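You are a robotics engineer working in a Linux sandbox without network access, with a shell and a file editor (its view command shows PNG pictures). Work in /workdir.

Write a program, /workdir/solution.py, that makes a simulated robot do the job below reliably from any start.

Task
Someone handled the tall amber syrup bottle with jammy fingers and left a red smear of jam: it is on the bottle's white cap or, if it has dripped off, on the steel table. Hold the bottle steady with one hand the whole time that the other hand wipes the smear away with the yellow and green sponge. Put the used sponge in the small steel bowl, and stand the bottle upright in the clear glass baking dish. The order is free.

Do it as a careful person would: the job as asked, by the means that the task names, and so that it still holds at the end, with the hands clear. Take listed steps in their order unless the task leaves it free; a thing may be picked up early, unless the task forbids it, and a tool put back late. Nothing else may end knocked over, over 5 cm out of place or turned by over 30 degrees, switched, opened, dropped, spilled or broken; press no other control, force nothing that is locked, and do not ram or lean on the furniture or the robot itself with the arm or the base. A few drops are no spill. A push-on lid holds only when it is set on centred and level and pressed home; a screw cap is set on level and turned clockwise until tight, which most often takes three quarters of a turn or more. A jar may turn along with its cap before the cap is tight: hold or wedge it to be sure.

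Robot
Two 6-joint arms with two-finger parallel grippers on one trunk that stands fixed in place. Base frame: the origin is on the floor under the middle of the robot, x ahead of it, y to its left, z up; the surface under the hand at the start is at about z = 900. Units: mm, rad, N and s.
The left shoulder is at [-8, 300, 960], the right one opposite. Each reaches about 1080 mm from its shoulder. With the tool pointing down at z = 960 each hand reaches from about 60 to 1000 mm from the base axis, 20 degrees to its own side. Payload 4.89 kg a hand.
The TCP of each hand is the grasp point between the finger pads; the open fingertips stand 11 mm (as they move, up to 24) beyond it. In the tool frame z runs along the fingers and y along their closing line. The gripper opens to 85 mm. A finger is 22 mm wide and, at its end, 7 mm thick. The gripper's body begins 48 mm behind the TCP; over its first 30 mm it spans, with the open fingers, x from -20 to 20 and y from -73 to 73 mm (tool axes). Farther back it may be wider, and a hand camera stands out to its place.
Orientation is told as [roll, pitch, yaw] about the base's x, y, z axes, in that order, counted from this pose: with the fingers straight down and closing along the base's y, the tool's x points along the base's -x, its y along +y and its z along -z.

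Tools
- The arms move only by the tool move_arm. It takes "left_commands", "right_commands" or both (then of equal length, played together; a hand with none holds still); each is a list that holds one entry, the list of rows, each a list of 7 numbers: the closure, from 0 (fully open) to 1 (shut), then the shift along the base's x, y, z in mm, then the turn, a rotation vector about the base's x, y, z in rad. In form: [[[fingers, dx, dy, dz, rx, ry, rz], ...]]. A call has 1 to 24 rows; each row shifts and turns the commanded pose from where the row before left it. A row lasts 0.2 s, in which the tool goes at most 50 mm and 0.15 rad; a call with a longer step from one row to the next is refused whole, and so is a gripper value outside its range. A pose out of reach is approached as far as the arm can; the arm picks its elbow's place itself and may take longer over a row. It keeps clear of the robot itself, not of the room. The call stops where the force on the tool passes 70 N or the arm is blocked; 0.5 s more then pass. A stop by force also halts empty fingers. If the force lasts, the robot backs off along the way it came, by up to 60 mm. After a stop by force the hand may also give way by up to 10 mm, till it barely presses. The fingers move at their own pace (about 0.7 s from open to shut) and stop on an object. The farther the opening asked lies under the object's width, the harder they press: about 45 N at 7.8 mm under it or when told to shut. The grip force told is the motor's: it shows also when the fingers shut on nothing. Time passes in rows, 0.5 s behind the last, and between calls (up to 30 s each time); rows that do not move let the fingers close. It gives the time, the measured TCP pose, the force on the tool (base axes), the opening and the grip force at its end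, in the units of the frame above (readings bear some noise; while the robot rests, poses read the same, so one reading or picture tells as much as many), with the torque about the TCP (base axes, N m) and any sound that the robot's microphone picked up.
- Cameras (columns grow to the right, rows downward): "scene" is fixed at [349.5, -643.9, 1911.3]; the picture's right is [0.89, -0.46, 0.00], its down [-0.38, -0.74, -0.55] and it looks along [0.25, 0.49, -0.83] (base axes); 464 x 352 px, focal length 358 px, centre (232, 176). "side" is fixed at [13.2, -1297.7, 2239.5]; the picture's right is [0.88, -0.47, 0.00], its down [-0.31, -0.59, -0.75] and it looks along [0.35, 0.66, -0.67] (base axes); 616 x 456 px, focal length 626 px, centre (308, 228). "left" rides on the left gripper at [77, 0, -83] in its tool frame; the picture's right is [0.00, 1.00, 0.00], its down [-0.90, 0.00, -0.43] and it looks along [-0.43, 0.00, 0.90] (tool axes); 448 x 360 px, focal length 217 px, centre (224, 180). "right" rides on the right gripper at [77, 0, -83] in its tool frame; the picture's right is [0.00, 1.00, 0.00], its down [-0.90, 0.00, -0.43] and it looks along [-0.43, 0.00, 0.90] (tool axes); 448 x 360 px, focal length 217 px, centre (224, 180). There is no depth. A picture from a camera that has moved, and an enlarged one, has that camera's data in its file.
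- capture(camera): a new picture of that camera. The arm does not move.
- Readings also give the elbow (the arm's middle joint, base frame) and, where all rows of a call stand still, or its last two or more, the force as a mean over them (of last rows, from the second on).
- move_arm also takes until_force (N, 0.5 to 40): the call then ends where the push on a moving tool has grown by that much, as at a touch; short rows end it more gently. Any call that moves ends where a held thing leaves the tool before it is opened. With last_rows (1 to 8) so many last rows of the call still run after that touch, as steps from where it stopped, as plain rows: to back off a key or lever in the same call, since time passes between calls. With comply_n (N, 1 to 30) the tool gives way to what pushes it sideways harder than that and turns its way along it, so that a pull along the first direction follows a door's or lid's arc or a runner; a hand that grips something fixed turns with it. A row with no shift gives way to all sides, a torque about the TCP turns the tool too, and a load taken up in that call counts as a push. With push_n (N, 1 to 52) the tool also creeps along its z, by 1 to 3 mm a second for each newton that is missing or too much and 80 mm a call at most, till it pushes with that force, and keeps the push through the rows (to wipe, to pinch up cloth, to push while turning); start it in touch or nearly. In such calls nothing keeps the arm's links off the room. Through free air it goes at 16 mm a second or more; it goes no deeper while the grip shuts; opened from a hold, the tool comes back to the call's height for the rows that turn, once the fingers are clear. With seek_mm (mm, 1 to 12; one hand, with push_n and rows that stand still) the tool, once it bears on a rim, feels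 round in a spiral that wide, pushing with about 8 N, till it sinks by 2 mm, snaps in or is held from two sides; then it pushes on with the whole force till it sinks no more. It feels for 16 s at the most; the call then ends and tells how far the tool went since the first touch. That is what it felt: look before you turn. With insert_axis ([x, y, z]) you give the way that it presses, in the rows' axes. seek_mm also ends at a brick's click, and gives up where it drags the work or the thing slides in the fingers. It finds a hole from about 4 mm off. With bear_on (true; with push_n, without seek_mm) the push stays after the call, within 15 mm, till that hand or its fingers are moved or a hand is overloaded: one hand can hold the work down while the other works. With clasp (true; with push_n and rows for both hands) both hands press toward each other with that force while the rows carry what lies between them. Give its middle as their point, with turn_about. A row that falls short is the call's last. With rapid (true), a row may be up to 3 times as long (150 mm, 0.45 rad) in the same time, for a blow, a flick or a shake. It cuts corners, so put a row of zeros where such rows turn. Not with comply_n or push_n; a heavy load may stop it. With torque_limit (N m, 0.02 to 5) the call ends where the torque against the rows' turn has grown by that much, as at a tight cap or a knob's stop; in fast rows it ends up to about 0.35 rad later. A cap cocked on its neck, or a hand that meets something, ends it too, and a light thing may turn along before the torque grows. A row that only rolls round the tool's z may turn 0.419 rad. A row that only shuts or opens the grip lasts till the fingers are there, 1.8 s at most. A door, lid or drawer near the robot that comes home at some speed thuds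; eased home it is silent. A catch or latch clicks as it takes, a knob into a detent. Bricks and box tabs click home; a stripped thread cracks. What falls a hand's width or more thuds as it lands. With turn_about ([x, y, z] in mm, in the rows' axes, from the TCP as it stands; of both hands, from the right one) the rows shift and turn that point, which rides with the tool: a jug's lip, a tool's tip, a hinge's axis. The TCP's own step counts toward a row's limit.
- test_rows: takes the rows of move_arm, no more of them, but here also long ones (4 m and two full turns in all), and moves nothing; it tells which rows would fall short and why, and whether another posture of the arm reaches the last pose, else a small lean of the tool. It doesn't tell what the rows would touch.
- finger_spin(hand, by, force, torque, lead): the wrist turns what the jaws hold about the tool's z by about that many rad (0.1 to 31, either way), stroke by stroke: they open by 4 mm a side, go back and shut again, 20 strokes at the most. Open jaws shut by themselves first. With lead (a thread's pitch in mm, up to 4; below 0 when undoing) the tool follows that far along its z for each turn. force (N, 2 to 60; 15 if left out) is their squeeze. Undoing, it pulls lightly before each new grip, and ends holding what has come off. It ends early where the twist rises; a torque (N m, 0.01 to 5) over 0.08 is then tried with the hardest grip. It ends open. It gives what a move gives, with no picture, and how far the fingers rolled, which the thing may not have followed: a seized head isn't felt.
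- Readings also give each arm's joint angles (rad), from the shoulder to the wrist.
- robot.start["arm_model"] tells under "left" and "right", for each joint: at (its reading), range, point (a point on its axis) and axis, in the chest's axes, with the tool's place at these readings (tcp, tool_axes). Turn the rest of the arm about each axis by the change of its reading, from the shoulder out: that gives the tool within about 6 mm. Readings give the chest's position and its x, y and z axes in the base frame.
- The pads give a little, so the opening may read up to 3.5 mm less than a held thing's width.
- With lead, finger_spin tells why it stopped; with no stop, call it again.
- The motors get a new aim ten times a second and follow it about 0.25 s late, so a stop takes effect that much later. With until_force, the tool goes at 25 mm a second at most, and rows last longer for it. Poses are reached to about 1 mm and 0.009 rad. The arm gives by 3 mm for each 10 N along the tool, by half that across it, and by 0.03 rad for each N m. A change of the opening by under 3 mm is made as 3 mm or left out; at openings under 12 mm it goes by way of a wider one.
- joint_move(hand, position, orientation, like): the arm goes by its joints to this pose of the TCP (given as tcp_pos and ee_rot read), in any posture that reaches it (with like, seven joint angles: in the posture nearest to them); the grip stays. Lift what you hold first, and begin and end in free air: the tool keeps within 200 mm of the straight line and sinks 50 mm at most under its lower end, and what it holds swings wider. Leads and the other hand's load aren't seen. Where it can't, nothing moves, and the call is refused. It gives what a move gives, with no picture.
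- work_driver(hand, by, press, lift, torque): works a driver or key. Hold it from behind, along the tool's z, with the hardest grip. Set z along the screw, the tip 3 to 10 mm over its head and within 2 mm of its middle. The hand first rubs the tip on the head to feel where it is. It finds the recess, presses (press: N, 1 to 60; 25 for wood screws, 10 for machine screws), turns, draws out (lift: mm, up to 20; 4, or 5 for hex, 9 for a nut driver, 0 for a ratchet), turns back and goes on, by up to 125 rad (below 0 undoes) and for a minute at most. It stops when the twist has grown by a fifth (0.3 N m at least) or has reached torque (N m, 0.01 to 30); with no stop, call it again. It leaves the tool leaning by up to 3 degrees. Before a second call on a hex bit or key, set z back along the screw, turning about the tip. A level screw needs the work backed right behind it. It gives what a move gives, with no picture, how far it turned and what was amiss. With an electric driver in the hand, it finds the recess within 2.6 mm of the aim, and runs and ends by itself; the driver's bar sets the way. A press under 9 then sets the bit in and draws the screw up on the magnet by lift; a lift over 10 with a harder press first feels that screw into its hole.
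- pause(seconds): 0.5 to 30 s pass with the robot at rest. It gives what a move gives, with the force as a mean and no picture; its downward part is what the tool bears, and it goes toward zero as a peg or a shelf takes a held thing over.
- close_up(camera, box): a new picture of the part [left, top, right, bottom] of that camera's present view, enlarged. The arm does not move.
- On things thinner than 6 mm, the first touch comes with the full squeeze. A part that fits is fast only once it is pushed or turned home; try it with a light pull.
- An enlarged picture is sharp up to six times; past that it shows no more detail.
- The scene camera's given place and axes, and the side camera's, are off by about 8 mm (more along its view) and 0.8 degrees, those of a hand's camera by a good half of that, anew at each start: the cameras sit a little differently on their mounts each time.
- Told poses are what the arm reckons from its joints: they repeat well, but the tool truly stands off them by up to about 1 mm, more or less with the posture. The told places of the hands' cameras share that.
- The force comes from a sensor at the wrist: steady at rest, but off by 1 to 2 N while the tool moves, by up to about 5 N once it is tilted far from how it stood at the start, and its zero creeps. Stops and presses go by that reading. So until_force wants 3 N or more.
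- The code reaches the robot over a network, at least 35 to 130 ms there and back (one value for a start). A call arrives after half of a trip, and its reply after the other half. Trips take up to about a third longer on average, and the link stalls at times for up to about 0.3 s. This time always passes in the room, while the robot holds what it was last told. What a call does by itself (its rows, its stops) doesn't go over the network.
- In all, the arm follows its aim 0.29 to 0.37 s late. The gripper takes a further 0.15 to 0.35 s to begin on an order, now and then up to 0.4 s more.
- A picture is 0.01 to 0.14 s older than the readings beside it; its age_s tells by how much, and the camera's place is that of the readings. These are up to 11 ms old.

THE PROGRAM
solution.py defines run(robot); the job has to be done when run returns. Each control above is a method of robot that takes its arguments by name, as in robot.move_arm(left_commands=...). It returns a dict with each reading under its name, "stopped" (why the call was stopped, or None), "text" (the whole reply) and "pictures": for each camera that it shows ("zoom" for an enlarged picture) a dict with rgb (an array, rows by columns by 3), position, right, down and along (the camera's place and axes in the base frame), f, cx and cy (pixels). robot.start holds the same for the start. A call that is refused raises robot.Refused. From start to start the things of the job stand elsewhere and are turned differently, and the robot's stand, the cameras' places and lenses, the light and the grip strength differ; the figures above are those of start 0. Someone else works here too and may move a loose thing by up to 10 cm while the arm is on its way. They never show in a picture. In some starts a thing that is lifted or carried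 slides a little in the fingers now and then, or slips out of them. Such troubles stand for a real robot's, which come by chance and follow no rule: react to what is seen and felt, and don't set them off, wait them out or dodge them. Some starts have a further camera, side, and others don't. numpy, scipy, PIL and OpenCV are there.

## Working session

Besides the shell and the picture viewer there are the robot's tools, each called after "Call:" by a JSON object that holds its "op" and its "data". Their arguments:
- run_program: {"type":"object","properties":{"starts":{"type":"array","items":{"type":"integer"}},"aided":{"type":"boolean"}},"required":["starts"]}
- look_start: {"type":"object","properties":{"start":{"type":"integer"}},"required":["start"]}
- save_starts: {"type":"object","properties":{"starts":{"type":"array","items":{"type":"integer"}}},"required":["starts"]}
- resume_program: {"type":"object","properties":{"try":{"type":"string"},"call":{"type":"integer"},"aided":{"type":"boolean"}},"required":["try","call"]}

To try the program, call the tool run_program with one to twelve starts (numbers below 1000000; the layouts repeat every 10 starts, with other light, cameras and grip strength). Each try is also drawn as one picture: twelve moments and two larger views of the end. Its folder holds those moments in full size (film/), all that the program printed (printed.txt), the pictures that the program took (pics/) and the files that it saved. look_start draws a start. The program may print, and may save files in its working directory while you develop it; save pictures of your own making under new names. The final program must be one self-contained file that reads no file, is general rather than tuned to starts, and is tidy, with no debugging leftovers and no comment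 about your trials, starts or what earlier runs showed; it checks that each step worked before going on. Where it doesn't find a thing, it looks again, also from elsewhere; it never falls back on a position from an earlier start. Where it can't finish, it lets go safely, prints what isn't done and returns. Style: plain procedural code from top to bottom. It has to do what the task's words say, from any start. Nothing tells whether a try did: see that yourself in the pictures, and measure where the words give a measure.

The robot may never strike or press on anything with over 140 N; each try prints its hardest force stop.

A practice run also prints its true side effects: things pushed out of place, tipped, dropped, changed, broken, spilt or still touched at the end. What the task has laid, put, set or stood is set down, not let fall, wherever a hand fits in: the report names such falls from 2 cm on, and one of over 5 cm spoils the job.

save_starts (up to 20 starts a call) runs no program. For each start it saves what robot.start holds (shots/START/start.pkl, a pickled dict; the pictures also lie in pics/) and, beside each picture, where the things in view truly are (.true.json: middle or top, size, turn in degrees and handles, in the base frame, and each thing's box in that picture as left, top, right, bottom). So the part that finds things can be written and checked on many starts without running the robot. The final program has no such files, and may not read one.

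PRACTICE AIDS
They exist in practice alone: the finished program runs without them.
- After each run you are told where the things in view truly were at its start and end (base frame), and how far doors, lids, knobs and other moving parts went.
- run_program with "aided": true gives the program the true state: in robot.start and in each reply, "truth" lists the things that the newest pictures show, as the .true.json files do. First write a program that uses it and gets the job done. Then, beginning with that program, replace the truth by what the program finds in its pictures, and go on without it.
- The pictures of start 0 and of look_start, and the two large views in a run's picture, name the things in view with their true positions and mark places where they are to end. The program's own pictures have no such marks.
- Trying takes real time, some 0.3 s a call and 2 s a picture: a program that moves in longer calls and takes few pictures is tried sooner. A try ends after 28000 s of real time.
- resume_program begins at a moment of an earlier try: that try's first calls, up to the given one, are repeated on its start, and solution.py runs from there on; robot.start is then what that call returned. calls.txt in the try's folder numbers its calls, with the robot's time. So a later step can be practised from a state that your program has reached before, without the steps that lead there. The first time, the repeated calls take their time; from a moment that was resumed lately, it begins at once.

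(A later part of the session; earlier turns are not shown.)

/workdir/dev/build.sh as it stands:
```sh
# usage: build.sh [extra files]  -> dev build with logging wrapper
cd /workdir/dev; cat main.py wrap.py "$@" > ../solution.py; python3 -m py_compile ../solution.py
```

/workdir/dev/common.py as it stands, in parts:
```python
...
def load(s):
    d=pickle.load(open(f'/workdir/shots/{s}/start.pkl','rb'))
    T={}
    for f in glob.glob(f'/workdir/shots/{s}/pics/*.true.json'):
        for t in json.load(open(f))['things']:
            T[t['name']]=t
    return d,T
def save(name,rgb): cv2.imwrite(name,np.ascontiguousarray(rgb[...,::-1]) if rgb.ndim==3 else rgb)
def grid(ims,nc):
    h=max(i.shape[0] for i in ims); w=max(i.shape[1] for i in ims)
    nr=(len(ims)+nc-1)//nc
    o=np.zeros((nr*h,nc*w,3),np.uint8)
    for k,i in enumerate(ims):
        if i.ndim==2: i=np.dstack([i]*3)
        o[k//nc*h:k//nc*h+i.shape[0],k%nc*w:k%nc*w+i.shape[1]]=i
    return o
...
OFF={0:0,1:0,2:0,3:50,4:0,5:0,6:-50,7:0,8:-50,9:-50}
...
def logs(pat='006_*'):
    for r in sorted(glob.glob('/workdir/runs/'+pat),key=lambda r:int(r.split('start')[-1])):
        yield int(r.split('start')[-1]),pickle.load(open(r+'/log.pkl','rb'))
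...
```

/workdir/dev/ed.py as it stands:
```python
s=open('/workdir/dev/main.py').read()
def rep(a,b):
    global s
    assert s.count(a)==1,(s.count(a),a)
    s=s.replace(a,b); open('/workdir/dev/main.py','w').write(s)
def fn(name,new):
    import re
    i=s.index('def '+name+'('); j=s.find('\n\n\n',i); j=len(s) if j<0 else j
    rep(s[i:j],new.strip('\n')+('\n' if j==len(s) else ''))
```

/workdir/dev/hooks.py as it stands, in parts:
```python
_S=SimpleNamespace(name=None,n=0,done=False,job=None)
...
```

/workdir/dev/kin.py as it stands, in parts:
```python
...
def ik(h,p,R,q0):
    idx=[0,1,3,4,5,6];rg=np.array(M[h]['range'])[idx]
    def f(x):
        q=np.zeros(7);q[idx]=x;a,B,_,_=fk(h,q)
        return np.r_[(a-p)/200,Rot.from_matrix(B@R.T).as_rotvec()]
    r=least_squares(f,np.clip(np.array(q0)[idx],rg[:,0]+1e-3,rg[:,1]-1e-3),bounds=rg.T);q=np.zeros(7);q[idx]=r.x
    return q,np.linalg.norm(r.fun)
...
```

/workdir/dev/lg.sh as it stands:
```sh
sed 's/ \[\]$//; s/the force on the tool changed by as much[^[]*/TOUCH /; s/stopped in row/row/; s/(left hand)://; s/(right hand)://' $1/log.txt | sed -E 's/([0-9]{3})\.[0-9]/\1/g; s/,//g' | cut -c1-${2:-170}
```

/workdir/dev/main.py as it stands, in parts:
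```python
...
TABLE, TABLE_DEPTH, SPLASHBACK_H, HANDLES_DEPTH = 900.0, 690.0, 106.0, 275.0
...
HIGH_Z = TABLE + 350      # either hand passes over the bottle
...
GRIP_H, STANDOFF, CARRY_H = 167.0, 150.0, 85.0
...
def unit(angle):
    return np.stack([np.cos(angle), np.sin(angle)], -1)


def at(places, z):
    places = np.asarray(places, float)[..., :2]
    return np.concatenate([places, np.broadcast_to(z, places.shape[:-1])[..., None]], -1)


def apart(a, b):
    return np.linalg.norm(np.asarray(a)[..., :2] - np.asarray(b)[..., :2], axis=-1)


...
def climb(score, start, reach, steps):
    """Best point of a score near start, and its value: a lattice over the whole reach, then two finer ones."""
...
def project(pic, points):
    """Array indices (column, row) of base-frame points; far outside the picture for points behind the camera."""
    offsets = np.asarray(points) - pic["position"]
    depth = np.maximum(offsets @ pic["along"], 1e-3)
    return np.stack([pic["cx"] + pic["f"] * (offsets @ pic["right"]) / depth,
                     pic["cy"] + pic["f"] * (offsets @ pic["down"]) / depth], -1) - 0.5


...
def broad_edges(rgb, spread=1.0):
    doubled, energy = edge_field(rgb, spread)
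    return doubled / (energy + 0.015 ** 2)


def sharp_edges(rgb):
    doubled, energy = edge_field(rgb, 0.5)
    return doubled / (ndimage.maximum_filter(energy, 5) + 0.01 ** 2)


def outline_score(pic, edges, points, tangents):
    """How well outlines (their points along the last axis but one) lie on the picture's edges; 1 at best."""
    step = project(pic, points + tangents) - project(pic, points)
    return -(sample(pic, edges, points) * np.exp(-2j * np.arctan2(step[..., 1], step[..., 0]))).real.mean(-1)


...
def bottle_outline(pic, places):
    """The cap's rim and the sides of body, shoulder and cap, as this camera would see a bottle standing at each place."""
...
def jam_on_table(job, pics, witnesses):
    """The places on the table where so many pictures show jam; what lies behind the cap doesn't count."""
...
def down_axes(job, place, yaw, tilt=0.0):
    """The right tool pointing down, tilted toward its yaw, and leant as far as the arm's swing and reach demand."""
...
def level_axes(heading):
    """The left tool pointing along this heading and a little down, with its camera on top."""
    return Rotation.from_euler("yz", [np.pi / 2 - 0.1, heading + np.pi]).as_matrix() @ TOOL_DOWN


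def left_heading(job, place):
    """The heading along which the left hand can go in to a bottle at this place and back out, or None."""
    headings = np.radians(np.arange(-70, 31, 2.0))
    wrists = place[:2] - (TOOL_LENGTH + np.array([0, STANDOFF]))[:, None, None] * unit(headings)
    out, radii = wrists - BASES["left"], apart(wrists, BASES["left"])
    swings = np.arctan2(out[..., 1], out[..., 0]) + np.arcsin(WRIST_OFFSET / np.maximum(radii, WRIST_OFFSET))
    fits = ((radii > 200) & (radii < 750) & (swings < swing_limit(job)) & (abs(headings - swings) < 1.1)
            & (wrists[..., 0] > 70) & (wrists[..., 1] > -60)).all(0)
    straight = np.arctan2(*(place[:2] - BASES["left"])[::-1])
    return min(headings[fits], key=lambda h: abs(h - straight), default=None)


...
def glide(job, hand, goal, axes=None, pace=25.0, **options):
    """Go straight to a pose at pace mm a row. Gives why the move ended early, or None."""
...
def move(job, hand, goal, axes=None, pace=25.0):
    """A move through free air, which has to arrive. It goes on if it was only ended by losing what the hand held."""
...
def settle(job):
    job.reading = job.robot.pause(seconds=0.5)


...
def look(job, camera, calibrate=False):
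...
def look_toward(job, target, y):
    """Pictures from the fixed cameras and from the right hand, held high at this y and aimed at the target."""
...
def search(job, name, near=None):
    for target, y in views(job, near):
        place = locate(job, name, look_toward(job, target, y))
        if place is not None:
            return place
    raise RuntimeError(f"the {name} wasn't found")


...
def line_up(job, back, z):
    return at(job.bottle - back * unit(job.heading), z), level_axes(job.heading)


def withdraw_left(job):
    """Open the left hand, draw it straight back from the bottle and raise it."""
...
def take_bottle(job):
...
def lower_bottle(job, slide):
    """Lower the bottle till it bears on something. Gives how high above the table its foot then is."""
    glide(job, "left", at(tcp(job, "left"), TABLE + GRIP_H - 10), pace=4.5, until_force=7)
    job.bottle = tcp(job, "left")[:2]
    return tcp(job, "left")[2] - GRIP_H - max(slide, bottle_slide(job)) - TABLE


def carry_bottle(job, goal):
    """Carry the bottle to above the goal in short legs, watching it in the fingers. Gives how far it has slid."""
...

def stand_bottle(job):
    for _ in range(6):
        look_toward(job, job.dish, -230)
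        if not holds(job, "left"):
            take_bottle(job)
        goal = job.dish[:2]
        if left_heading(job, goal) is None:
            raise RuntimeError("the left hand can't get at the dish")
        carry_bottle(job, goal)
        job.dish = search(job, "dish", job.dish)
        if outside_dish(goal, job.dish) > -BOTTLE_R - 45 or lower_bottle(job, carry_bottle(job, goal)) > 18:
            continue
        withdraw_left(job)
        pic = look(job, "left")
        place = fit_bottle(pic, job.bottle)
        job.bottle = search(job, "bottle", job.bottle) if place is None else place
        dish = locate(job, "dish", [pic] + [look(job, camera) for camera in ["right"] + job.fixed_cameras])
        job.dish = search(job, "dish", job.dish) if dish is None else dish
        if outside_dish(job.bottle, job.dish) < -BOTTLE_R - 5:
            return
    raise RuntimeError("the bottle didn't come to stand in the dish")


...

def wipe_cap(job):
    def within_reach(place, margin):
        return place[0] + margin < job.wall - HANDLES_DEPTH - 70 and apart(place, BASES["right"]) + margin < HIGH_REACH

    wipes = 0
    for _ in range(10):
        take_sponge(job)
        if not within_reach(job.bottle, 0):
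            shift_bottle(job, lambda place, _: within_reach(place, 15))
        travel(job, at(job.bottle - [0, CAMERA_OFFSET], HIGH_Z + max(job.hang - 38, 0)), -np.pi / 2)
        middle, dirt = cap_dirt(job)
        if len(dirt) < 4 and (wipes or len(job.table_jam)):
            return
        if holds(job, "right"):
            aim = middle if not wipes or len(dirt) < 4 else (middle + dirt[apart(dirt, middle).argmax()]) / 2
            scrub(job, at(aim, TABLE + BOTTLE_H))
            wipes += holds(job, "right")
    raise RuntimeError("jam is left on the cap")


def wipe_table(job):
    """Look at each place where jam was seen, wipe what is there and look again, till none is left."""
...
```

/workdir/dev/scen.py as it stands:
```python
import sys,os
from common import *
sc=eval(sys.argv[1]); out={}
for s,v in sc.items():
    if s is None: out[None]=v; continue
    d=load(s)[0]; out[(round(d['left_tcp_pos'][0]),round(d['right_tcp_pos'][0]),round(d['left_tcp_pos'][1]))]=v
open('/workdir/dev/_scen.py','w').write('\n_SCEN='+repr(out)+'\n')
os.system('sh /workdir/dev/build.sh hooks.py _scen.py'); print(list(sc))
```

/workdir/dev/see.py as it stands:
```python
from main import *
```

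```bash
cd /workdir/dev; python3 - <<'E'
from ed import *
fn('fit_bottle','''
def fit_bottle(pic, expected):
    """The place of the upright bottle in a hand camera's picture from near by, or None."""
    place = expected
    for edges, reach, steps in ((broad_edges(pic["rgb"], 1.5), 130, 91), (sharp_edges(pic["rgb"]), 9, 37)):
        place, score = climb(lambda p: outline_score(pic, edges, *bottle_outline(pic, p)), place, reach, steps)
    return place if score > (0.18 if apart(place, expected) < 20 else 0.34) else None
''')
fn('approach_bottle','''
def approach_bottle(job):
    """Bring the open fingers round the bottle, looking on the way. False if it isn't where it was thought to be."""
    grip_z = TABLE + GRIP_H
    for back, z, tolerance in ((STANDOFF, HIGH_Z, 20), (STANDOFF, grip_z, 20), (105, grip_z, 20), (70, grip_z, 15),
                               (40, grip_z, 7)):
        if z == HIGH_Z:
            move(job, "left", *line_up(job, back, z))
        elif glide(job, "left", *line_up(job, back, z), until_force=6):
            return False
        place = fit_bottle(look(job, "left", calibrate=True), job.bottle)
        if place is None or apart(place, job.bottle) > tolerance:
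            return False
        job.bottle = place
    for back in (25, 0):  # the fingers have 2.5 mm to spare, so the line is put right at each stage
        if glide(job, "left", *line_up(job, back, grip_z), pace=5, until_force=5):
            return False
        settle(job)
    return True
''')
E
sh build.sh
```

```text
(no output)
```

Call:
{"op": "run_program", "data": {"starts": [101,102,103,104,105,106,107,108,109,110,117,119], "aided": true}}

```text
start 101: the program ran to its end; ended at 268 s after 155 calls; force stops 0; side effects: none; picture: runs/015_start101/film.png
truly, at the start (base frame, mm): corn syrup bottle middle [555.0, -13.0, 1037.0], turned -40.0 degrees; bench sponge middle [649.0, -307.0, 916.0]; prep bowl middle [745.0, -158.0, 930.0], turned 173.0 degrees; glass baking dish middle [695.0, 266.0, 928.0], turned 178.0 degrees
truly, at the end (base frame, mm): corn syrup bottle middle [689.0, 263.0, 1040.0], turned -10.0 degrees; bench sponge middle [744.0, -158.0, 937.0]; prep bowl middle [745.0, -158.0, 930.0], turned 173.0 degrees; glass baking dish middle [695.0, 266.0, 928.0], turned 178.0 degrees; coffee filter pack middle [785.0, 535.0, 964.0], turned 0.0 degrees
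truly, parts that move: wall cabinet right door turns from 0 (shut) to 100 (open) degrees: 0 at the start, 0 to 0 on the way, 0 at the end
Done: the smear is wiped away, the sponge lies in the bowl and the bottle stands in the dish.

start 102: the program ran to its end; ended at 277 s after 152 calls; force stops 0; side effects: none; picture: runs/015_start102/film.png
truly, at the start (base frame, mm): corn syrup bottle middle [529.0, 8.0, 1037.0], turned 58.0 degrees; bench sponge middle [598.0, -391.0, 916.0]; prep bowl middle [744.0, -435.0, 930.0], turned -109.0 degrees; glass baking dish middle [746.0, 258.0, 928.0], turned -97.0 degrees
truly, at the end (base frame, mm): corn syrup bottle middle [740.0, 265.0, 1040.0], turned 86.0 degrees; bench sponge middle [744.0, -434.0, 938.0]; prep bowl middle [744.0, -435.0, 930.0], turned -109.0 degrees; glass baking dish middle [746.0, 258.0, 928.0], turned -97.0 degrees; coffee filter pack middle [785.0, 535.0, 964.0], turned 0.0 degrees
truly, parts that move: wall cabinet right door turns from 0 (shut) to 100 (open) degrees: 0 at the start, 0 to 0 on the way, 0 at the end
Done: the smear is wiped away, the sponge lies in the bowl and the bottle stands in the dish.

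start 103: the program ran to its end; ended at 249 s after 146 calls; force stops 0; side effects: none; picture: runs/015_start103/film.png
truly, at the start (base frame, mm): corn syrup bottle middle [607.0, 4.0, 1037.0], turned -14.0 degrees; bench sponge middle [578.0, -264.0, 916.0]; prep bowl middle [849.0, -218.0, 930.0], turned -75.0 degrees; glass baking dish middle [733.0, 280.0, 928.0], turned -5.0 degrees
truly, at the end (base frame, mm): corn syrup bottle middle [723.0, 279.0, 1040.0], turned 12.0 degrees; bench sponge middle [849.0, -219.0, 938.0]; prep bowl middle [849.0, -218.0, 930.0], turned -75.0 degrees; glass baking dish middle [733.0, 280.0, 928.0], turned -5.0 degrees
truly, parts that move: wall cabinet right door turns from 0 (shut) to 100 (open) degrees: 0 at the start, 0 to 0 on the way, 0 at the end
Done: the smear is wiped away, the sponge lies in the bowl and the bottle stands in the dish.

start 104: the program ran to its end; ended at 271 s after 156 calls; force stops 0; side effects: none; picture: runs/015_start104/film.png
truly, at the start (base frame, mm): corn syrup bottle middle [544.0, 35.0, 1037.0], turned -59.0 degrees; bench sponge middle [439.0, -115.0, 916.0]; prep bowl middle [731.0, -262.0, 930.0], turned -94.0 degrees; glass baking dish middle [677.0, 299.0, 928.0], turned 76.0 degrees
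truly, at the end (base frame, mm): corn syrup bottle middle [677.0, 294.0, 1040.0], turned -33.0 degrees; bench sponge middle [730.0, -261.0, 937.0]; prep bowl middle [731.0, -262.0, 930.0], turned -94.0 degrees; glass baking dish middle [677.0, 299.0, 928.0], turned 76.0 degrees
truly, parts that move: wall cabinet right door turns from 0 (shut) to 100 (open) degrees: 0 at the start, 0 to 0 on the way, 0 at the end
Done: the smear is wiped away, the sponge lies in the bowl and the bottle stands in the dish.

start 105: the program ran to its end; ended at 272 s after 157 calls; force stops 0; side effects: none; picture: runs/015_start105/film.png
truly, at the start (base frame, mm): corn syrup bottle middle [537.0, -18.0, 1037.0], turned 57.0 degrees; bench sponge middle [804.0, -233.0, 916.0]; prep bowl middle [672.0, -480.0, 930.0], turned -47.0 degrees; glass baking dish middle [654.0, 249.0, 928.0], turned 156.0 degrees
truly, at the end (base frame, mm): corn syrup bottle middle [652.0, 241.0, 1040.0], turned 83.0 degrees; bench sponge middle [670.0, -481.0, 938.0]; prep bowl middle [670.0, -480.0, 930.0], turned -48.0 degrees; glass baking dish middle [654.0, 249.0, 928.0], turned 156.0 degrees
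truly, parts that move: wall cabinet right door turns from 0 (shut) to 100 (open) degrees: 0 at the start, 0 to 0 on the way, 0 at the end; steel table second drawer slides from 0 (shut) to 420 (open) mm: 0 at the start, 0 to 0 on the way, 0 at the end
Done: the smear is wiped away, the sponge lies in the bowl and the bottle stands in the dish.

start 106: the program ran to its end; ended at 275 s after 159 calls; force stops 0; side effects: none; picture: runs/015_start106/film.png
truly, at the start (base frame, mm): corn syrup bottle middle [489.0, -19.0, 1037.0], turned 142.0 degrees; bench sponge middle [345.0, -197.0, 916.0]; prep bowl middle [573.0, -303.0, 930.0], turned 114.0 degrees; glass baking dish middle [734.0, 223.0, 928.0], turned -101.0 degrees
truly, at the end (base frame, mm): corn syrup bottle middle [733.0, 224.0, 1040.0], turned 173.0 degrees; bench sponge middle [572.0, -302.0, 937.0]; prep bowl middle [573.0, -303.0, 930.0], turned 114.0 degrees; glass baking dish middle [734.0, 223.0, 928.0], turned -101.0 degrees; coffee filter pack middle [735.0, 535.0, 964.0], turned 0.0 degrees
truly, parts that move: wall cabinet right door turns from 0 (shut) to 100 (open) degrees: 0 at the start, 0 to 0 on the way, 0 at the end
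Done: the smear is wiped away, the sponge lies in the bowl and the bottle stands in the dish.

start 107: the program ran to its end; ended at 266 s after 149 calls; force stops 0; side effects: none; picture: runs/015_start107/film.png
truly, at the start (base frame, mm): corn syrup bottle middle [540.0, 50.0, 1037.0], turned -90.0 degrees; bench sponge middle [562.0, -88.0, 916.0]; prep bowl middle [766.0, -270.0, 930.0], turned 47.0 degrees; glass baking dish middle [764.0, 192.0, 928.0], turned -95.0 degrees
truly, at the end (base frame, mm): corn syrup bottle middle [762.0, 182.0, 1040.0], turned -71.0 degrees; bench sponge middle [766.0, -269.0, 938.0]; prep bowl middle [766.0, -270.0, 930.0], turned 47.0 degrees; glass baking dish middle [764.0, 192.0, 928.0], turned -95.0 degrees
truly, parts that move: wall cabinet right door turns from 0 (shut) to 100 (open) degrees: 0 at the start, 0 to 0 on the way, 0 at the end
Done: the smear is wiped away, the sponge lies in the bowl and the bottle stands in the dish.

start 108: the program ran to its end; ended at 265 s after 153 calls; force stops 0; side effects: none; picture: runs/015_start108/film.png
truly, at the start (base frame, mm): corn syrup bottle middle [472.0, -5.0, 1037.0], turned 32.0 degrees; bench sponge middle [731.0, -153.0, 916.0]; prep bowl middle [798.0, -325.0, 930.0], turned -92.0 degrees; glass baking dish middle [615.0, 266.0, 928.0], turned -94.0 degrees
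truly, at the end (base frame, mm): corn syrup bottle middle [610.0, 263.0, 1040.0], turned 77.0 degrees; bench sponge middle [797.0, -325.0, 937.0]; prep bowl middle [798.0, -325.0, 930.0], turned -92.0 degrees; glass baking dish middle [615.0, 266.0, 928.0], turned -94.0 degrees
truly, parts that move: wall cabinet right door turns from 0 (shut) to 100 (open) degrees: 0 at the start, 0 to 0 on the way, 0 at the end; steel table top drawer slides from 0 (shut) to 420 (open) mm: 0 at the start, 0 to 0 on the way, 0 at the end
Done: the smear is wiped away, the sponge lies in the bowl and the bottle stands in the dish.

start 109: the program ran to its end; ended at 278 s after 152 calls; force stops 0; side effects: none; picture: runs/015_start109/film.png
truly, at the start (base frame, mm): corn syrup bottle middle [478.0, -14.0, 1037.0], turned 34.0 degrees; bench sponge middle [490.0, -166.0, 916.0]; prep bowl middle [535.0, -495.0, 930.0], turned 49.0 degrees; glass baking dish middle [635.0, 232.0, 928.0], turned -158.0 degrees
truly, at the end (base frame, mm): corn syrup bottle middle [637.0, 231.0, 1040.0], turned 67.0 degrees; bench sponge middle [535.0, -494.0, 940.0]; prep bowl middle [536.0, -492.0, 930.0], turned 49.0 degrees; glass baking dish middle [635.0, 232.0, 928.0], turned -158.0 degrees
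truly, parts that move: wall cabinet right door turns from 0 (shut) to 100 (open) degrees: 0 at the start, 0 to 0 on the way, 0 at the end
Done: the smear is wiped away, the sponge lies in the bowl and the bottle stands in the dish.

start 110: the program ran to its end; ended at 261 s after 144 calls; force stops 0; side effects: none; picture: runs/015_start110/film.png
truly, at the start (base frame, mm): corn syrup bottle middle [540.0, 0.0, 1037.0], turned -90.0 degrees; bench sponge middle [745.0, -285.0, 916.0]; prep bowl middle [528.0, -461.0, 930.0], turned 49.0 degrees; glass baking dish middle [789.0, 68.0, 928.0], turned 93.0 degrees
truly, at the end (base frame, mm): corn syrup bottle middle [787.0, 69.0, 1040.0], turned -72.0 degrees; bench sponge middle [527.0, -462.0, 938.0]; prep bowl middle [527.0, -461.0, 930.0], turned 49.0 degrees; glass baking dish middle [789.0, 68.0, 928.0], turned 93.0 degrees
truly, parts that move: wall cabinet right door turns from 0 (shut) to 100 (open) degrees: 0 at the start, 0 to 0 on the way, 0 at the end; steel table second drawer slides from 0 (shut) to 420 (open) mm: 0 at the start, 0 to 0 on the way, 0 at the end
Done: the smear is wiped away, the sponge lies in the bowl and the bottle stands in the dish.

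start 117: the program ran to its end; ended at 266 s after 149 calls; force stops 0; side effects: none; picture: runs/015_start117/film.png
truly, at the start (base frame, mm): corn syrup bottle middle [540.0, 50.0, 1037.0], turned -90.0 degrees; bench sponge middle [562.0, -88.0, 916.0]; prep bowl middle [766.0, -270.0, 930.0], turned 47.0 degrees; glass baking dish middle [764.0, 192.0, 928.0], turned -95.0 degrees
truly, at the end (base frame, mm): corn syrup bottle middle [762.0, 189.0, 1040.0], turned -70.0 degrees; bench sponge middle [766.0, -269.0, 938.0]; prep bowl middle [766.0, -270.0, 930.0], turned 47.0 degrees; glass baking dish middle [764.0, 192.0, 928.0], turned -95.0 degrees
truly, parts that move: wall cabinet right door turns from 0 (shut) to 100 (open) degrees: 0 at the start, 0 to 0 on the way, 0 at the end
Done: the smear is wiped away, the sponge lies in the bowl and the bottle stands in the dish.

start 119: the program ran to its end; ended at 273 s after 151 calls; force stops 0; side effects: none; picture: runs/015_start119/film.png
truly, at the start (base frame, mm): corn syrup bottle middle [478.0, -14.0, 1037.0], turned 34.0 degrees; bench sponge middle [490.0, -166.0, 916.0]; prep bowl middle [535.0, -495.0, 930.0], turned 49.0 degrees; glass baking dish middle [635.0, 232.0, 928.0], turned -159.0 degrees
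truly, at the end (base frame, mm): corn syrup bottle middle [624.0, 229.0, 1040.0], turned 66.0 degrees; bench sponge middle [537.0, -495.0, 940.0]; prep bowl middle [536.0, -491.0, 930.0], turned 49.0 degrees; glass baking dish middle [635.0, 232.0, 928.0], turned -159.0 degrees
truly, parts that move: wall cabinet right door turns from 0 (shut) to 100 (open) degrees: 0 at the start, 0 to 0 on the way, 0 at the end; steel table top drawer slides from 0 (shut) to 420 (open) mm: 0 at the start, 0 to 0 on the way, 0 at the end
Done: the smear is wiped away, the sponge lies in the bowl and the bottle stands in the dish.
```

```bash
cd /workdir; cat > dev/an.py <<'E'
import sys,re
for r in sys.argv[1:]:
    L=open(r+'/log.txt').read().split('\n')
    odd=[l[:170] for l in L if re.search('leant|blocked|reach|heard|None|left the tool|\* (dish|pack)|(approach_bottle l|pick_sponge r) stopped',l)]
    g=lambda k:[l.split(k)[1].strip() for l in L if '> '+k in l]
    print(r[-12:],'wall',*g('fit_splashback'),'loc',len(g('locate')),'fb',len(g('fit_bottle')),'fs',len(g('fit_sponge')),'fw',len(g('fit_bowl')),'dirt',[x.split()[-1][:-1] for x in g('cap_dirt')],'shift',*[int(float(x)) for x in g('sponge_shift')],'| slides',*[int(float(x)) for x in g('bottle_slide')],'| low',*g('lower_bottle'))
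    for l in odd: print('     ',l)
E
python3 dev/an.py runs/015_*
```

```text
015_start101 wall 911.0 loc 6 fb 6 fs 3 fw 2 dirt ['2283', '0'] shift 2 1 1 | slides 0 0 0 0 0 0 0 0 0 0 0 | low 6.8
015_start102 wall 913.0 loc 6 fb 6 fs 3 fw 3 dirt ['2275', '0'] shift 1 3 3 2 | slides 0 0 0 0 0 0 0 0 0 0 | low 2.5
015_start103 wall 961.0 loc 6 fb 6 fs 3 fw 2 dirt ['2295', '0'] shift 1 1 1 | slides 0 0 0 0 0 0 0 0 0 0 | low 2.9
015_start104 wall 914.0 loc 6 fb 6 fs 3 fw 3 dirt ['2323', '0'] shift 2 2 2 3 | slides 0 0 0 0 0 0 0 0 0 0 | low 2.9
015_start105 wall 909.0 loc 6 fb 6 fs 3 fw 3 dirt ['2235', '0'] shift 1 1 1 2 | slides 0 0 0 0 0 0 0 0 0 0 | low 2.7
015_start106 wall 858.0 loc 6 fb 6 fs 3 fw 3 dirt ['2292', '0'] shift 1 4 3 3 | slides 0 0 0 0 0 0 0 0 0 0 | low 3.0
015_start107 wall 910.0 loc 6 fb 6 fs 3 fw 2 dirt ['2280', '0'] shift 2 0 -1 | slides 0 0 0 0 0 0 0 0 0 | low 3.0
015_start108 wall 860.0 loc 6 fb 6 fs 3 fw 2 dirt ['2246', '0'] shift 0 -1 0 | slides 0 0 0 0 0 0 3 3 3 3 3 | low 6.9
015_start109 wall 862.0 loc 6 fb 6 fs 3 fw 2 dirt ['2224', '0'] shift 2 3 3 | slides 0 2 2 7 7 8 7 7 7 7 | low 7.1
015_start110 wall 912.0 loc 6 fb 6 fs 3 fw 2 dirt ['2319', '0'] shift 2 4 4 | slides 0 0 0 0 0 0 0 0 0 | low 5.6
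015_start117 wall 909.0 loc 6 fb 6 fs 3 fw 2 dirt ['2298', '0'] shift 1 2 1 | slides 0 0 0 0 0 0 0 0 0 | low 3.2
015_start119 wall 859.0 loc 6 fb 6 fs 3 fw 2 dirt ['2173', '0'] shift 2 3 4 | slides 0 0 0 0 0 0 0 0 0 0 | low 3.6
/workdir/dev/an.py:4: SyntaxWarning: invalid escape sequence '\*'
  odd=[l[:170] for l in L if re.search('leant|blocked|reach|heard|None|left the tool|\* (dish|pack)|(approach_bottle l|pick_sponge r) stopped',l)]
```

```bash
cd /workdir/dev; sed -i "s/re.search('leant/re.search(r'leant/" an.py; python3 - <<'E'
from ed import *
rep('''        wipe_cap(job)
    wipe_table(job)''','''        wipe_cap(job)
        job.table_jam = np.vstack([job.table_jam, jam_on_table(job, look_toward(job, job.bottle, -300), 2)])
    wipe_table(job)''')
from common import *
import see
ims=[]
for s,L in logs('015_*'):
    z=[e for e in L if e[1]=='zoom'][-1]; ims.append(cv2.resize(z[2]['rgb'][20:320,74:374],(220,220),interpolation=cv2.INTER_AREA))
for s,L in logs('015_*'):
    z=[e for e in L if e[0]=='stand_bottle' and e[1]=='left'][-1]; u,v=see.project(z[2],np.array(z[3]['bottle']['centre'])+[0,0,30]).astype(int)
    ims.append(cv2.resize(z[2]['rgb'][v-110:v+110,u-110:u+110],(220,220)))
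save('o.png',grid(ims,6))
E
python3 scen.py "{0:('drop','left','stand_bottle','carry_bottle',4),1:('drop','left','stand_bottle','carry_bottle',5),2:('drop','left','stand_bottle','carry_bottle',5),3:('drop','left','stand_bottle','carry_bottle',6),5:('drop','right','wipe_cap','scrub',2),4:('drop','right','wipe_cap','travel',5)}"
```

```text
[0, 1, 2, 3, 5, 4]
```

View /workdir/dev/o.png

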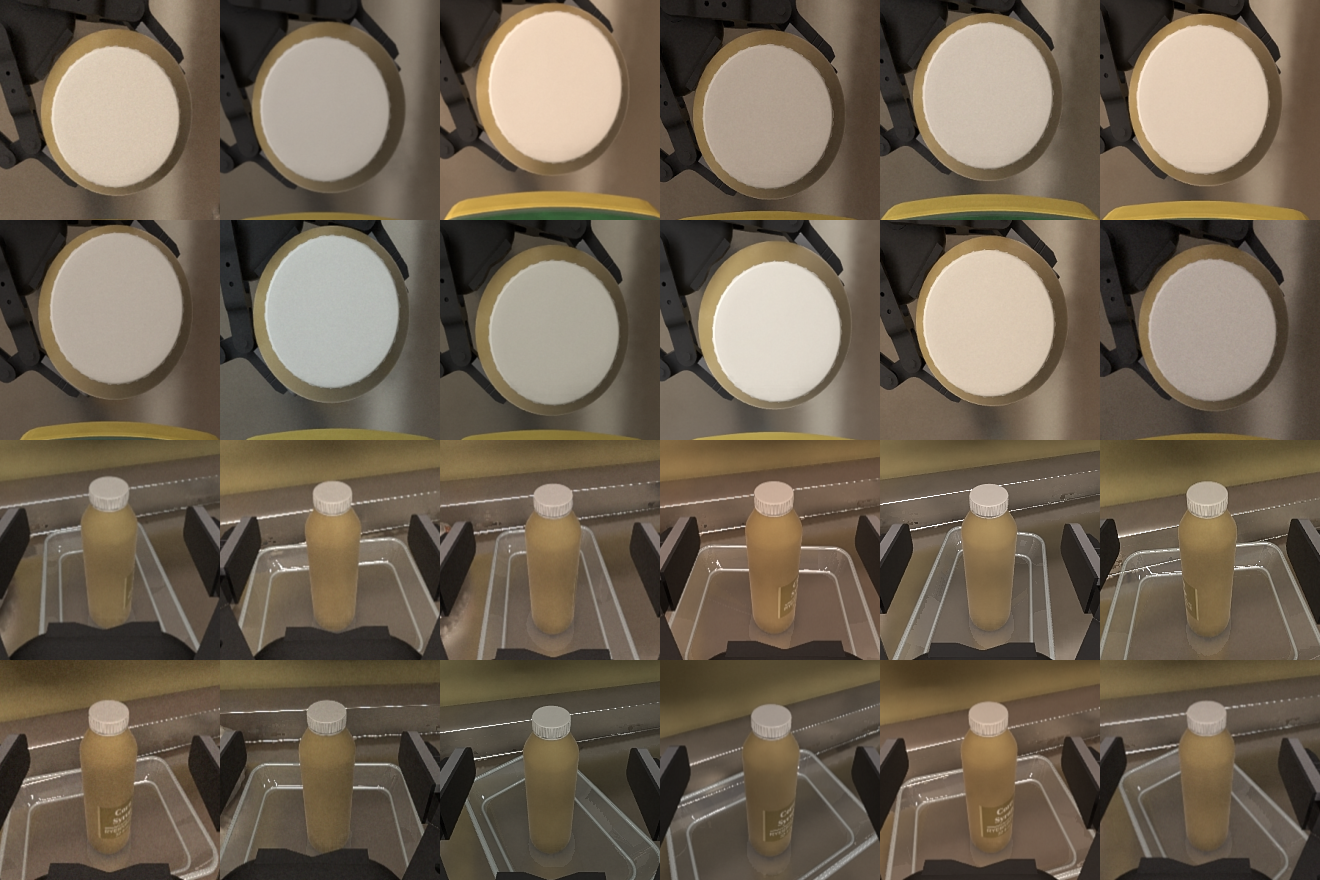

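Call:
{"op": "run_program", "data": {"starts": [0,1,2,3,4,5], "aided": true}}

```text
start 0: the program ran to its end; ended at 316 s after 191 calls; force stops 0; side effects: none; picture: runs/016_start0/film.png
truly, at the start (base frame, mm): corn syrup bottle middle [540.0, 0.0, 1037.0], turned -90.0 degrees; bench sponge middle [745.0, -285.0, 916.0]; prep bowl middle [528.0, -461.0, 930.0], turned 49.0 degrees; glass baking dish middle [789.0, 68.0, 928.0], turned 93.0 degrees
truly, at the end (base frame, mm): corn syrup bottle middle [792.0, 71.0, 1040.0], turned -72.0 degrees; bench sponge middle [525.0, -461.0, 938.0]; prep bowl middle [525.0, -461.0, 930.0], turned 49.0 degrees; glass baking dish middle [789.0, 68.0, 928.0], turned 93.0 degrees
truly, parts that move: wall cabinet right door turns from 0 (shut) to 100 (open) degrees: 0 at the start, 0 to 0 on the way, 0 at the end; steel table top drawer slides from 0 (shut) to 420 (open) mm: 0 at the start, 0 to 0 on the way, 0 at the end; steel table second drawer slides from 0 (shut) to 420 (open) mm: 0 at the start, 0 to 0 on the way, 0 at the end
scenario drop ['left', 'stand_bottle', 'carry_bottle', 4]
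Done: the smear is wiped away, the sponge lies in the bowl and the bottle stands in the dish.

start 1: the program ran to its end; ended at 385 s after 225 calls; force stops 0; side effects: none; picture: runs/016_start1/film.png
truly, at the start (base frame, mm): corn syrup bottle middle [555.0, -13.0, 1037.0], turned -40.0 degrees; bench sponge middle [649.0, -307.0, 916.0]; prep bowl middle [745.0, -158.0, 930.0], turned 173.0 degrees; glass baking dish middle [695.0, 266.0, 928.0], turned 178.0 degrees
truly, at the end (base frame, mm): corn syrup bottle middle [690.0, 264.0, 1040.0], turned -10.0 degrees; bench sponge middle [743.0, -157.0, 938.0]; prep bowl middle [744.0, -158.0, 930.0], turned 173.0 degrees; glass baking dish middle [695.0, 266.0, 928.0], turned 178.0 degrees; coffee filter pack middle [785.0, 535.0, 964.0], turned 0.0 degrees
truly, parts that move: wall cabinet right door turns from 0 (shut) to 100 (open) degrees: 0 at the start, 0 to 0 on the way, 0 at the end
scenario drop ['left', 'stand_bottle', 'carry_bottle', 5]
Done: the smear is wiped away, the sponge lies in the bowl and the bottle stands in the dish.

start 2: the program ran to its end; ended at 347 s after 201 calls; force stops 0; side effects: none; picture: runs/016_start2/film.png
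truly, at the start (base frame, mm): corn syrup bottle middle [529.0, 8.0, 1037.0], turned 58.0 degrees; bench sponge middle [598.0, -391.0, 916.0]; prep bowl middle [744.0, -435.0, 930.0], turned -109.0 degrees; glass baking dish middle [746.0, 258.0, 928.0], turned -97.0 degrees
truly, at the end (base frame, mm): corn syrup bottle middle [742.0, 252.0, 1040.0], turned 86.0 degrees; bench sponge middle [760.0, -503.0, 938.0]; prep bowl middle [760.0, -504.0, 930.0], turned -110.0 degrees; glass baking dish middle [746.0, 258.0, 928.0], turned -97.0 degrees; coffee filter pack middle [785.0, 535.0, 964.0], turned 0.0 degrees
truly, parts that move: wall cabinet right door turns from 0 (shut) to 100 (open) degrees: 0 at the start, 0 to 0 on the way, 0 at the end
scenario drop ['left', 'stand_bottle', 'carry_bottle', 5]
Done: the smear is wiped away, the sponge lies in the bowl and the bottle stands in the dish.

start 3: the program ran to its end; ended at 282 s after 163 calls; force stops 0; side effects: none; picture: runs/016_start3/film.png
truly, at the start (base frame, mm): corn syrup bottle middle [607.0, 4.0, 1037.0], turned -14.0 degrees; bench sponge middle [578.0, -264.0, 916.0]; prep bowl middle [849.0, -218.0, 930.0], turned -75.0 degrees; glass baking dish middle [733.0, 280.0, 928.0], turned -5.0 degrees
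truly, at the end (base frame, mm): corn syrup bottle middle [733.0, 284.0, 1040.0], turned 13.0 degrees; bench sponge middle [849.0, -217.0, 938.0]; prep bowl middle [849.0, -218.0, 930.0], turned -75.0 degrees; glass baking dish middle [733.0, 280.0, 928.0], turned -5.0 degrees; coffee filter pack middle [835.0, 535.0, 964.0], turned 0.0 degrees
truly, parts that move: wall cabinet right door turns from 0 (shut) to 100 (open) degrees: 0 at the start, 0 to 0 on the way, 0 at the end
scenario drop ['left', 'stand_bottle', 'carry_bottle', 6]
Done: the smear is wiped away, the sponge lies in the bowl and the bottle stands in the dish.

start 4: the program ran to its end; ended at 323 s after 192 calls; force stops 0; side effects: none; picture: runs/016_start4/film.png
truly, at the start (base frame, mm): corn syrup bottle middle [544.0, 35.0, 1037.0], turned -59.0 degrees; bench sponge middle [439.0, -115.0, 916.0]; prep bowl middle [731.0, -262.0, 930.0], turned -94.0 degrees; glass baking dish middle [677.0, 299.0, 928.0], turned 76.0 degrees
truly, at the end (base frame, mm): corn syrup bottle middle [676.0, 293.0, 1040.0], turned -34.0 degrees; bench sponge middle [729.0, -261.0, 938.0]; prep bowl middle [731.0, -262.0, 930.0], turned -94.0 degrees; glass baking dish middle [677.0, 299.0, 928.0], turned 76.0 degrees
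truly, parts that move: wall cabinet right door turns from 0 (shut) to 100 (open) degrees: 0 at the start, 0 to 0 on the way, 0 at the end
scenario drop ['right', 'wipe_cap', 'travel', 5]
Done: the smear is wiped away, the sponge lies in the bowl and the bottle stands in the dish.

start 5: the program ran to its end; ended at 310 s after 187 calls; force stops 0; side effects: none; picture: runs/016_start5/film.png
truly, at the start (base frame, mm): corn syrup bottle middle [537.0, -18.0, 1037.0], turned 57.0 degrees; bench sponge middle [804.0, -233.0, 916.0]; prep bowl middle [672.0, -480.0, 930.0], turned -47.0 degrees; glass baking dish middle [654.0, 249.0, 928.0], turned 156.0 degrees
truly, at the end (base frame, mm): corn syrup bottle middle [657.0, 244.0, 1040.0], turned 83.0 degrees; bench sponge middle [670.0, -482.0, 938.0]; prep bowl middle [671.0, -480.0, 930.0], turned -47.0 degrees; glass baking dish middle [654.0, 249.0, 928.0], turned 156.0 degrees
truly, parts that move: wall cabinet right door turns from 0 (shut) to 100 (open) degrees: 0 at the start, 0 to 0 on the way, 0 at the end
scenario drop ['right', 'wipe_cap', 'scrub', 2]
Done: the smear is wiped away, the sponge lies in the bowl and the bottle stands in the dish.
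```

```bash
cd /workdir; python3 dev/an.py runs/016_*; sh dev/lg.sh runs/016_start2 120 | grep -B9 -A22 "\* bowl" | head -60; for s in 0 1 3; do echo == $s; sh dev/lg.sh runs/016_start$s 120 | grep -A17 DROP; done
```

```text
s/016_start0 wall 914.0 loc 6 fb 11 fs 3 fw 3 dirt ['2280', '0'] shift 4 5 4 3 | slides 0 0 0 0 81 0 0 0 0 0 0 0 0 | low 3.3
s/016_start1 wall 913.0 loc 6 fb 16 fs 3 fw 2 dirt ['2282', '0'] shift 3 5 4 | slides 0 0 0 0 0 85 0 27 27 0 0 0 0 0 0 0 0 | low 1.2 3.2
s/016_start2 wall 912.0 loc 6 fb 11 fs 3 fw 3 dirt ['2218', '0'] shift 1 2 1 1 | slides 0 0 0 0 0 29 29 29 34 33 33 0 0 0 0 0 | low 4.6 -0.2
s/016_start3 wall 962.0 loc 6 fb 6 fs 3 fw 2 dirt ['2288', '0'] shift 2 2 1 | slides 0 0 0 0 0 0 29 29 29 29 29 29 | low 4.3
s/016_start4 wall 910.0 loc 7 fb 6 fs 5 fw 2 dirt ['2315', '2312', '0'] shift 2 2 3 2 | slides 0 0 0 0 0 0 0 0 0 0 | low 2.7
s/016_start5 wall 910.0 loc 6 fb 6 fs 5 fw 2 dirt ['2274', '1182', '0'] shift 2 1 2 2 | slides 0 0 0 0 0 0 0 0 0 0 | low 2.7
   > jam_on_cap  True
   > jam_on_table  (0 '')
   > make_room  0.0
70.4 travel r - [527 -300 1344] [0.2 0.0 0.1] 85.2 0.1
74.0 travel r - [527 -300 1015] [0.3 -0.7 0.4] 85.2 0.2
76.0 travel r - [587 -395 1014] [0.2 0.2 0.3] 85.2 0.1
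   > fit_sponge  (([ 597.  -390]) 1.4827889727799202 ([90. 60. 32.]))
   > make_room  1.48
80.5 travel r - [597 -390 1015] [0.2 -0.3 0.1] 85.2 0.0
   * bowl -> [760 -504 930] 0
   > fit_sponge  (([ 600 -392]) 1.4801364643342012 ([90. 60. 32.]))
82.7 travel r - [600 -393 1015] [0.2 0.0 0.0] 85.2 0.1
84.6 set_opening r - [600 -393 1015] [0.2 0.2 -0.1] 80.4 0.1
89.0 pick_sponge r - [600 -393 930] [0.4 -0.3 0.5] 80.4 0.0
90.9 set_opening r - [600 -393 932] [-0.3 -0.1 5.0] 42.5 8.7
92.9 pick_sponge r - [600 -393 1012] [0.6 -0.3 0.2] 42.0 6.4
   * sponge -> [600 -391 990]  rel [0 2 -22]
   > sponge_shift  1.0
96.0 travel r - [527 -300 1012] [0.4 -0.2 0.1] 42.0 6.3
101 travel r - [527 -299 1250] [0.4 -0.3 -0.2] 42.0 6.2
103 travel r - [528 -222 1250] [0.2 -0.4 0.3] 42.0 6.7
105 travel r - [528 -68.3 1249] [0.3 -0.6 0.1] 42.0 6.1
   * sponge -> [528 -71.0 1227]  rel [0 -2 -23]
   > cap_dirt  (([528   9.4]) 2218)
108 scrub r - [528 9.3 1250] [0.3 -0.5 0.2] 42.0 6.7
110 scrub r - [529 9.3 1228] [0.2 -0.3 0.5] 42.0 6.4
115 scrub r - [528 9.2 1225] [-0.1 -0.5 0.3] 42.0 5.9
120 scrub r - [529 9.3 1223] [0.4 -0.5 0.5] 42.0 6.7
126 scrub r - [529 9.6 1220] [0.2 -0.3 0.1] 42.0 6.6
131 scrub r - [528 9.7 1218] [0.4 -0.2 -0.1] 42.0 6.1
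136 scrub r - [529 9.5 1216] [0.1 -0.6 0.1] 42.0 6.2
142 scrub r - [529 9.3 1214] [0.4 -0.7 0.6] 42.0 6.7
== 0
   !! DROP
223 carry_bottle l row 4  TOUCH [609 18.7 1153] [3.9 0.3 1.6] 53.9 41.1
224 carry_bottle l - [603 17.6 1153] [4.9 -0.1 -0.1] 53.7 41.1
   * bottle -> [604 17.0 1037] 0 rel [1 0 -116]
   > bottle_slide  81.0
227 set_opening l - [603 17.3 1152] [4.5 0.2 -2.6] 85.1 0.1
232 withdraw_left l - [478 102 1151] [4.7 0.6 -1.8] 85.1 0.1
233 withdraw_left l - [478 102 1251] [4.3 0.2 -2.1] 85.1 0.0
234 approach_bottle l - [481 105 1249] [4.1 0.4 -2.0] 85.1 0.0
   > fit_bottle  [600  19.4]
244 approach_bottle l - [479 107 1066] [4.1 0.7 -2.1] 85.1 0.1
   > fit_bottle  [605  15.3]
249 approach_bottle l - [520 76.5 1066] [4.1 0.5 -2.5] 85.1 0.1
   > fit_bottle  [604  16. ]
253 approach_bottle l - [548 57.7 1067] [4.4 0.7 -2.7] 85.1 0.1
   > fit_bottle  [604.   16.8]
257 approach_bottle l - [571 40.4 1067] [4.2 0.4 -2.0] 85.1 0.0
   > fit_bottle  [604  16.3]
== 1
   !! DROP
239 carry_bottle l row 4  TOUCH [613 106 1154] [0.8 -0.8 5.7] 53.6 39.6
240 carry_bottle l - [611 100 1154] [0.7 -0.9 6.0] 53.1 37.6
   * bottle -> [612 100 1038] 1 rel [1 -1 -116]
   > bottle_slide  85.0
243 set_opening l - [611 100 1154] [0.8 -0.3 2.3] 85.1 0.1
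248 withdraw_left l - [475 164 1152] [0.6 -1.3 1.8] 85.1 0.1
249 withdraw_left l - [475 165 1250] [0.3 -0.8 1.5] 85.1 0.0
250 approach_bottle l - [480 175 1250] [-0.1 -1.5 2.3] 85.1 0.0
   * bottle -> [611 99.0 1037] 0
   > fit_bottle  [610  96.7]
261 approach_bottle l - [480 172 1066] [0.2 -0.9 2.1] 85.1 0.0
   > fit_bottle  [613  96.1]
266 approach_bottle l - [522 147 1066] [-0.3 -0.8 2.1] 85.1 0.1
   > fit_bottle  [610  98.8]
270 approach_bottle l - [550 134 1066] [0.2 -1.3 2.3] 85.1 0.0
   > fit_bottle  [610  99.1]
274 approach_bottle l - [576 119 1067] [0.1 -0.8 1.9] 85.1 0.0
== 3
   !! DROP
239 carry_bottle l row 3  TOUCH [686 175 1152] [3.6 -2.7 -0.5] 78.4 23.9
240 carry_bottle l - [683 170 1152] [4.4 -0.4 0.7] 78.4 23.9
   * bottle -> [683 170 1093] 0 rel [-1 0 -60]
   > bottle_slide  29.0
242 carry_bottle l - [683 170 1179] [1.9 -3.8 -14.7] 78.4 24.1
   * bottle -> [681 168 1121] 2 rel [-2 -2 -59]
   > bottle_slide  29.0
247 carry_bottle l - [710 228 1179] [1.9 -3.7 -14.4] 78.4 22.9
   * bottle -> [708 227 1120] 1 rel [-2 -2 -60]
   > bottle_slide  29.0
251 carry_bottle l - [733 285 1180] [1.5 -3.8 -14.1] 78.4 24.2
   * bottle -> [733 285 1121] 1 rel [-1 0 -59]
   > bottle_slide  29.0
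254 travel r - [461 -100 1344] [0.2 -1.6 -0.4] 72.2 0.0
   > locate dish [732.  283.    3.1]
   > bottle_slide  29.0
269 lower_bottle l row 21  TOUCH [734 285 1100] [2.2 -4.4 -9.9] 78.4 23.7
```

```bash
cd /workdir/dev; cat > t10.py <<'E'
from kin import *
from see import *
for s in range(10):
    T={k.split()[-1]:np.array(v['centre'][:2]) for k,v in load(s)[1].items()}
    job=SimpleNamespace(wall=909+OFF[s]); o=[]
    ring=100*unit(np.arange(12)*np.pi/6)
    for n in('bottle','dish'):
        bad=[]
        for p in T[n]+ring:
            if n=='dish' and p[0]>job.wall-112: continue
            h=left_heading(job,p)
            if h is None: bad.append(('none',*p.round())); continue
            for back,z in((0,1067),(0,1180),(150,1067),(150,1250)):
                q,e=ik('left',at(p-back*unit(h),z),level_axes(h),[0.1,-0.4,0,1.8,-0.2,-1.3,0])
                if e>2e-3 or q[0]<-0.3-OFF[s]/200-0.25 or abs(q[5])<0.3: bad.append(('ik',*p.round(),back,z)); break
        o.append((n,bad))
    for n in('bowl','sponge'):
        ln=[]
        for p in T[n]+ring:
            if p[0]>job.wall-(71 if n=='bowl' else 35): continue
            try:
                A=down_axes(job,p,0.); q,e=ik('right',at(p,1015),A,[0.3,0.3,0,1,1,1.57,0.3]); ln.append(np.arccos(min(1,-A[2,2]))+(10 if e>2e-3 else 0))
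            except RuntimeError: ln.append(9)
        o.append((n,round(max(ln),2)))
    with np.printoptions(legacy='1.25'): print(s,o)
E
python3 t10.py
```

```text
0 [('bottle', []), ('dish', []), ('bowl', 0.19), ('sponge', 0.0)]
1 [('bottle', []), ('dish', []), ('bowl', 0.0), ('sponge', 0.0)]
2 [('bottle', []), ('dish', []), ('bowl', 0.0), ('sponge', 0.0)]
3 [('bottle', []), ('dish', []), ('bowl', 0.04), ('sponge', 0.0)]
4 [('bottle', []), ('dish', []), ('bowl', 0.0), ('sponge', 0.0)]
5 [('bottle', []), ('dish', []), ('bowl', 0.0), ('sponge', 0.02)]
6 [('bottle', [('none', 402.0, 31.0)]), ('dish', []), ('bowl', 0.0), ('sponge', 0.0)]
7 [('bottle', []), ('dish', []), ('bowl', 0.0), ('sponge', 0.0)]
8 [('bottle', [('none', 422.0, 82.0), ('none', 385.0, 45.0), ('none', 372.0, -5.0)]), ('dish', []), ('bowl', 0.0), ('sponge', 0.0)]
9 [('bottle', [('none', 428.0, 73.0), ('none', 391.0, 36.0), ('none', 378.0, -14.0)]), ('dish', []), ('bowl', 0.88), ('sponge', 0.0)]
```

```bash
cd /workdir/dev; python3 - <<'E'
from ed import *
rep("& (wrists[..., 0] > 70) & (wrists[..., 1] > -60)).all(0)","& (apart(wrists, [0, 0]) > 180) & (wrists[..., 1] > -60)).all(0)")
E
python3 t10.py | cut -c1-120 | grep -v "'bottle', \[\]), ('dish', \[\]"; cat >> hooks.py <<'E'
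_setup1=_setup
def _setup(p):
    _setup1(p); g=globals()
    if _S.name=='shove':
        sv=g['survey']
        def survey(job):
            sv(job); old=job.bottle; take_bottle(job); h=job.heading
            lower_bottle(job,carry_bottle(job,np.array(_S.args[0],float))); withdraw_left(job)
            job.bottle=old; p.txt.append('   !! SHOVED')
        g['survey']=survey
E
python3 scen.py "{9:('shove',(385,20)),8:('shove',(415,75)),3:('shove',(700,30)),7:('shove',(540,150)),0:('shove',(540,-100),'noside'),4:('shove',(480,-15)),1:('shove',(650,-40))}"
```

```text
[9, 8, 3, 7, 0, 4, 1]
```

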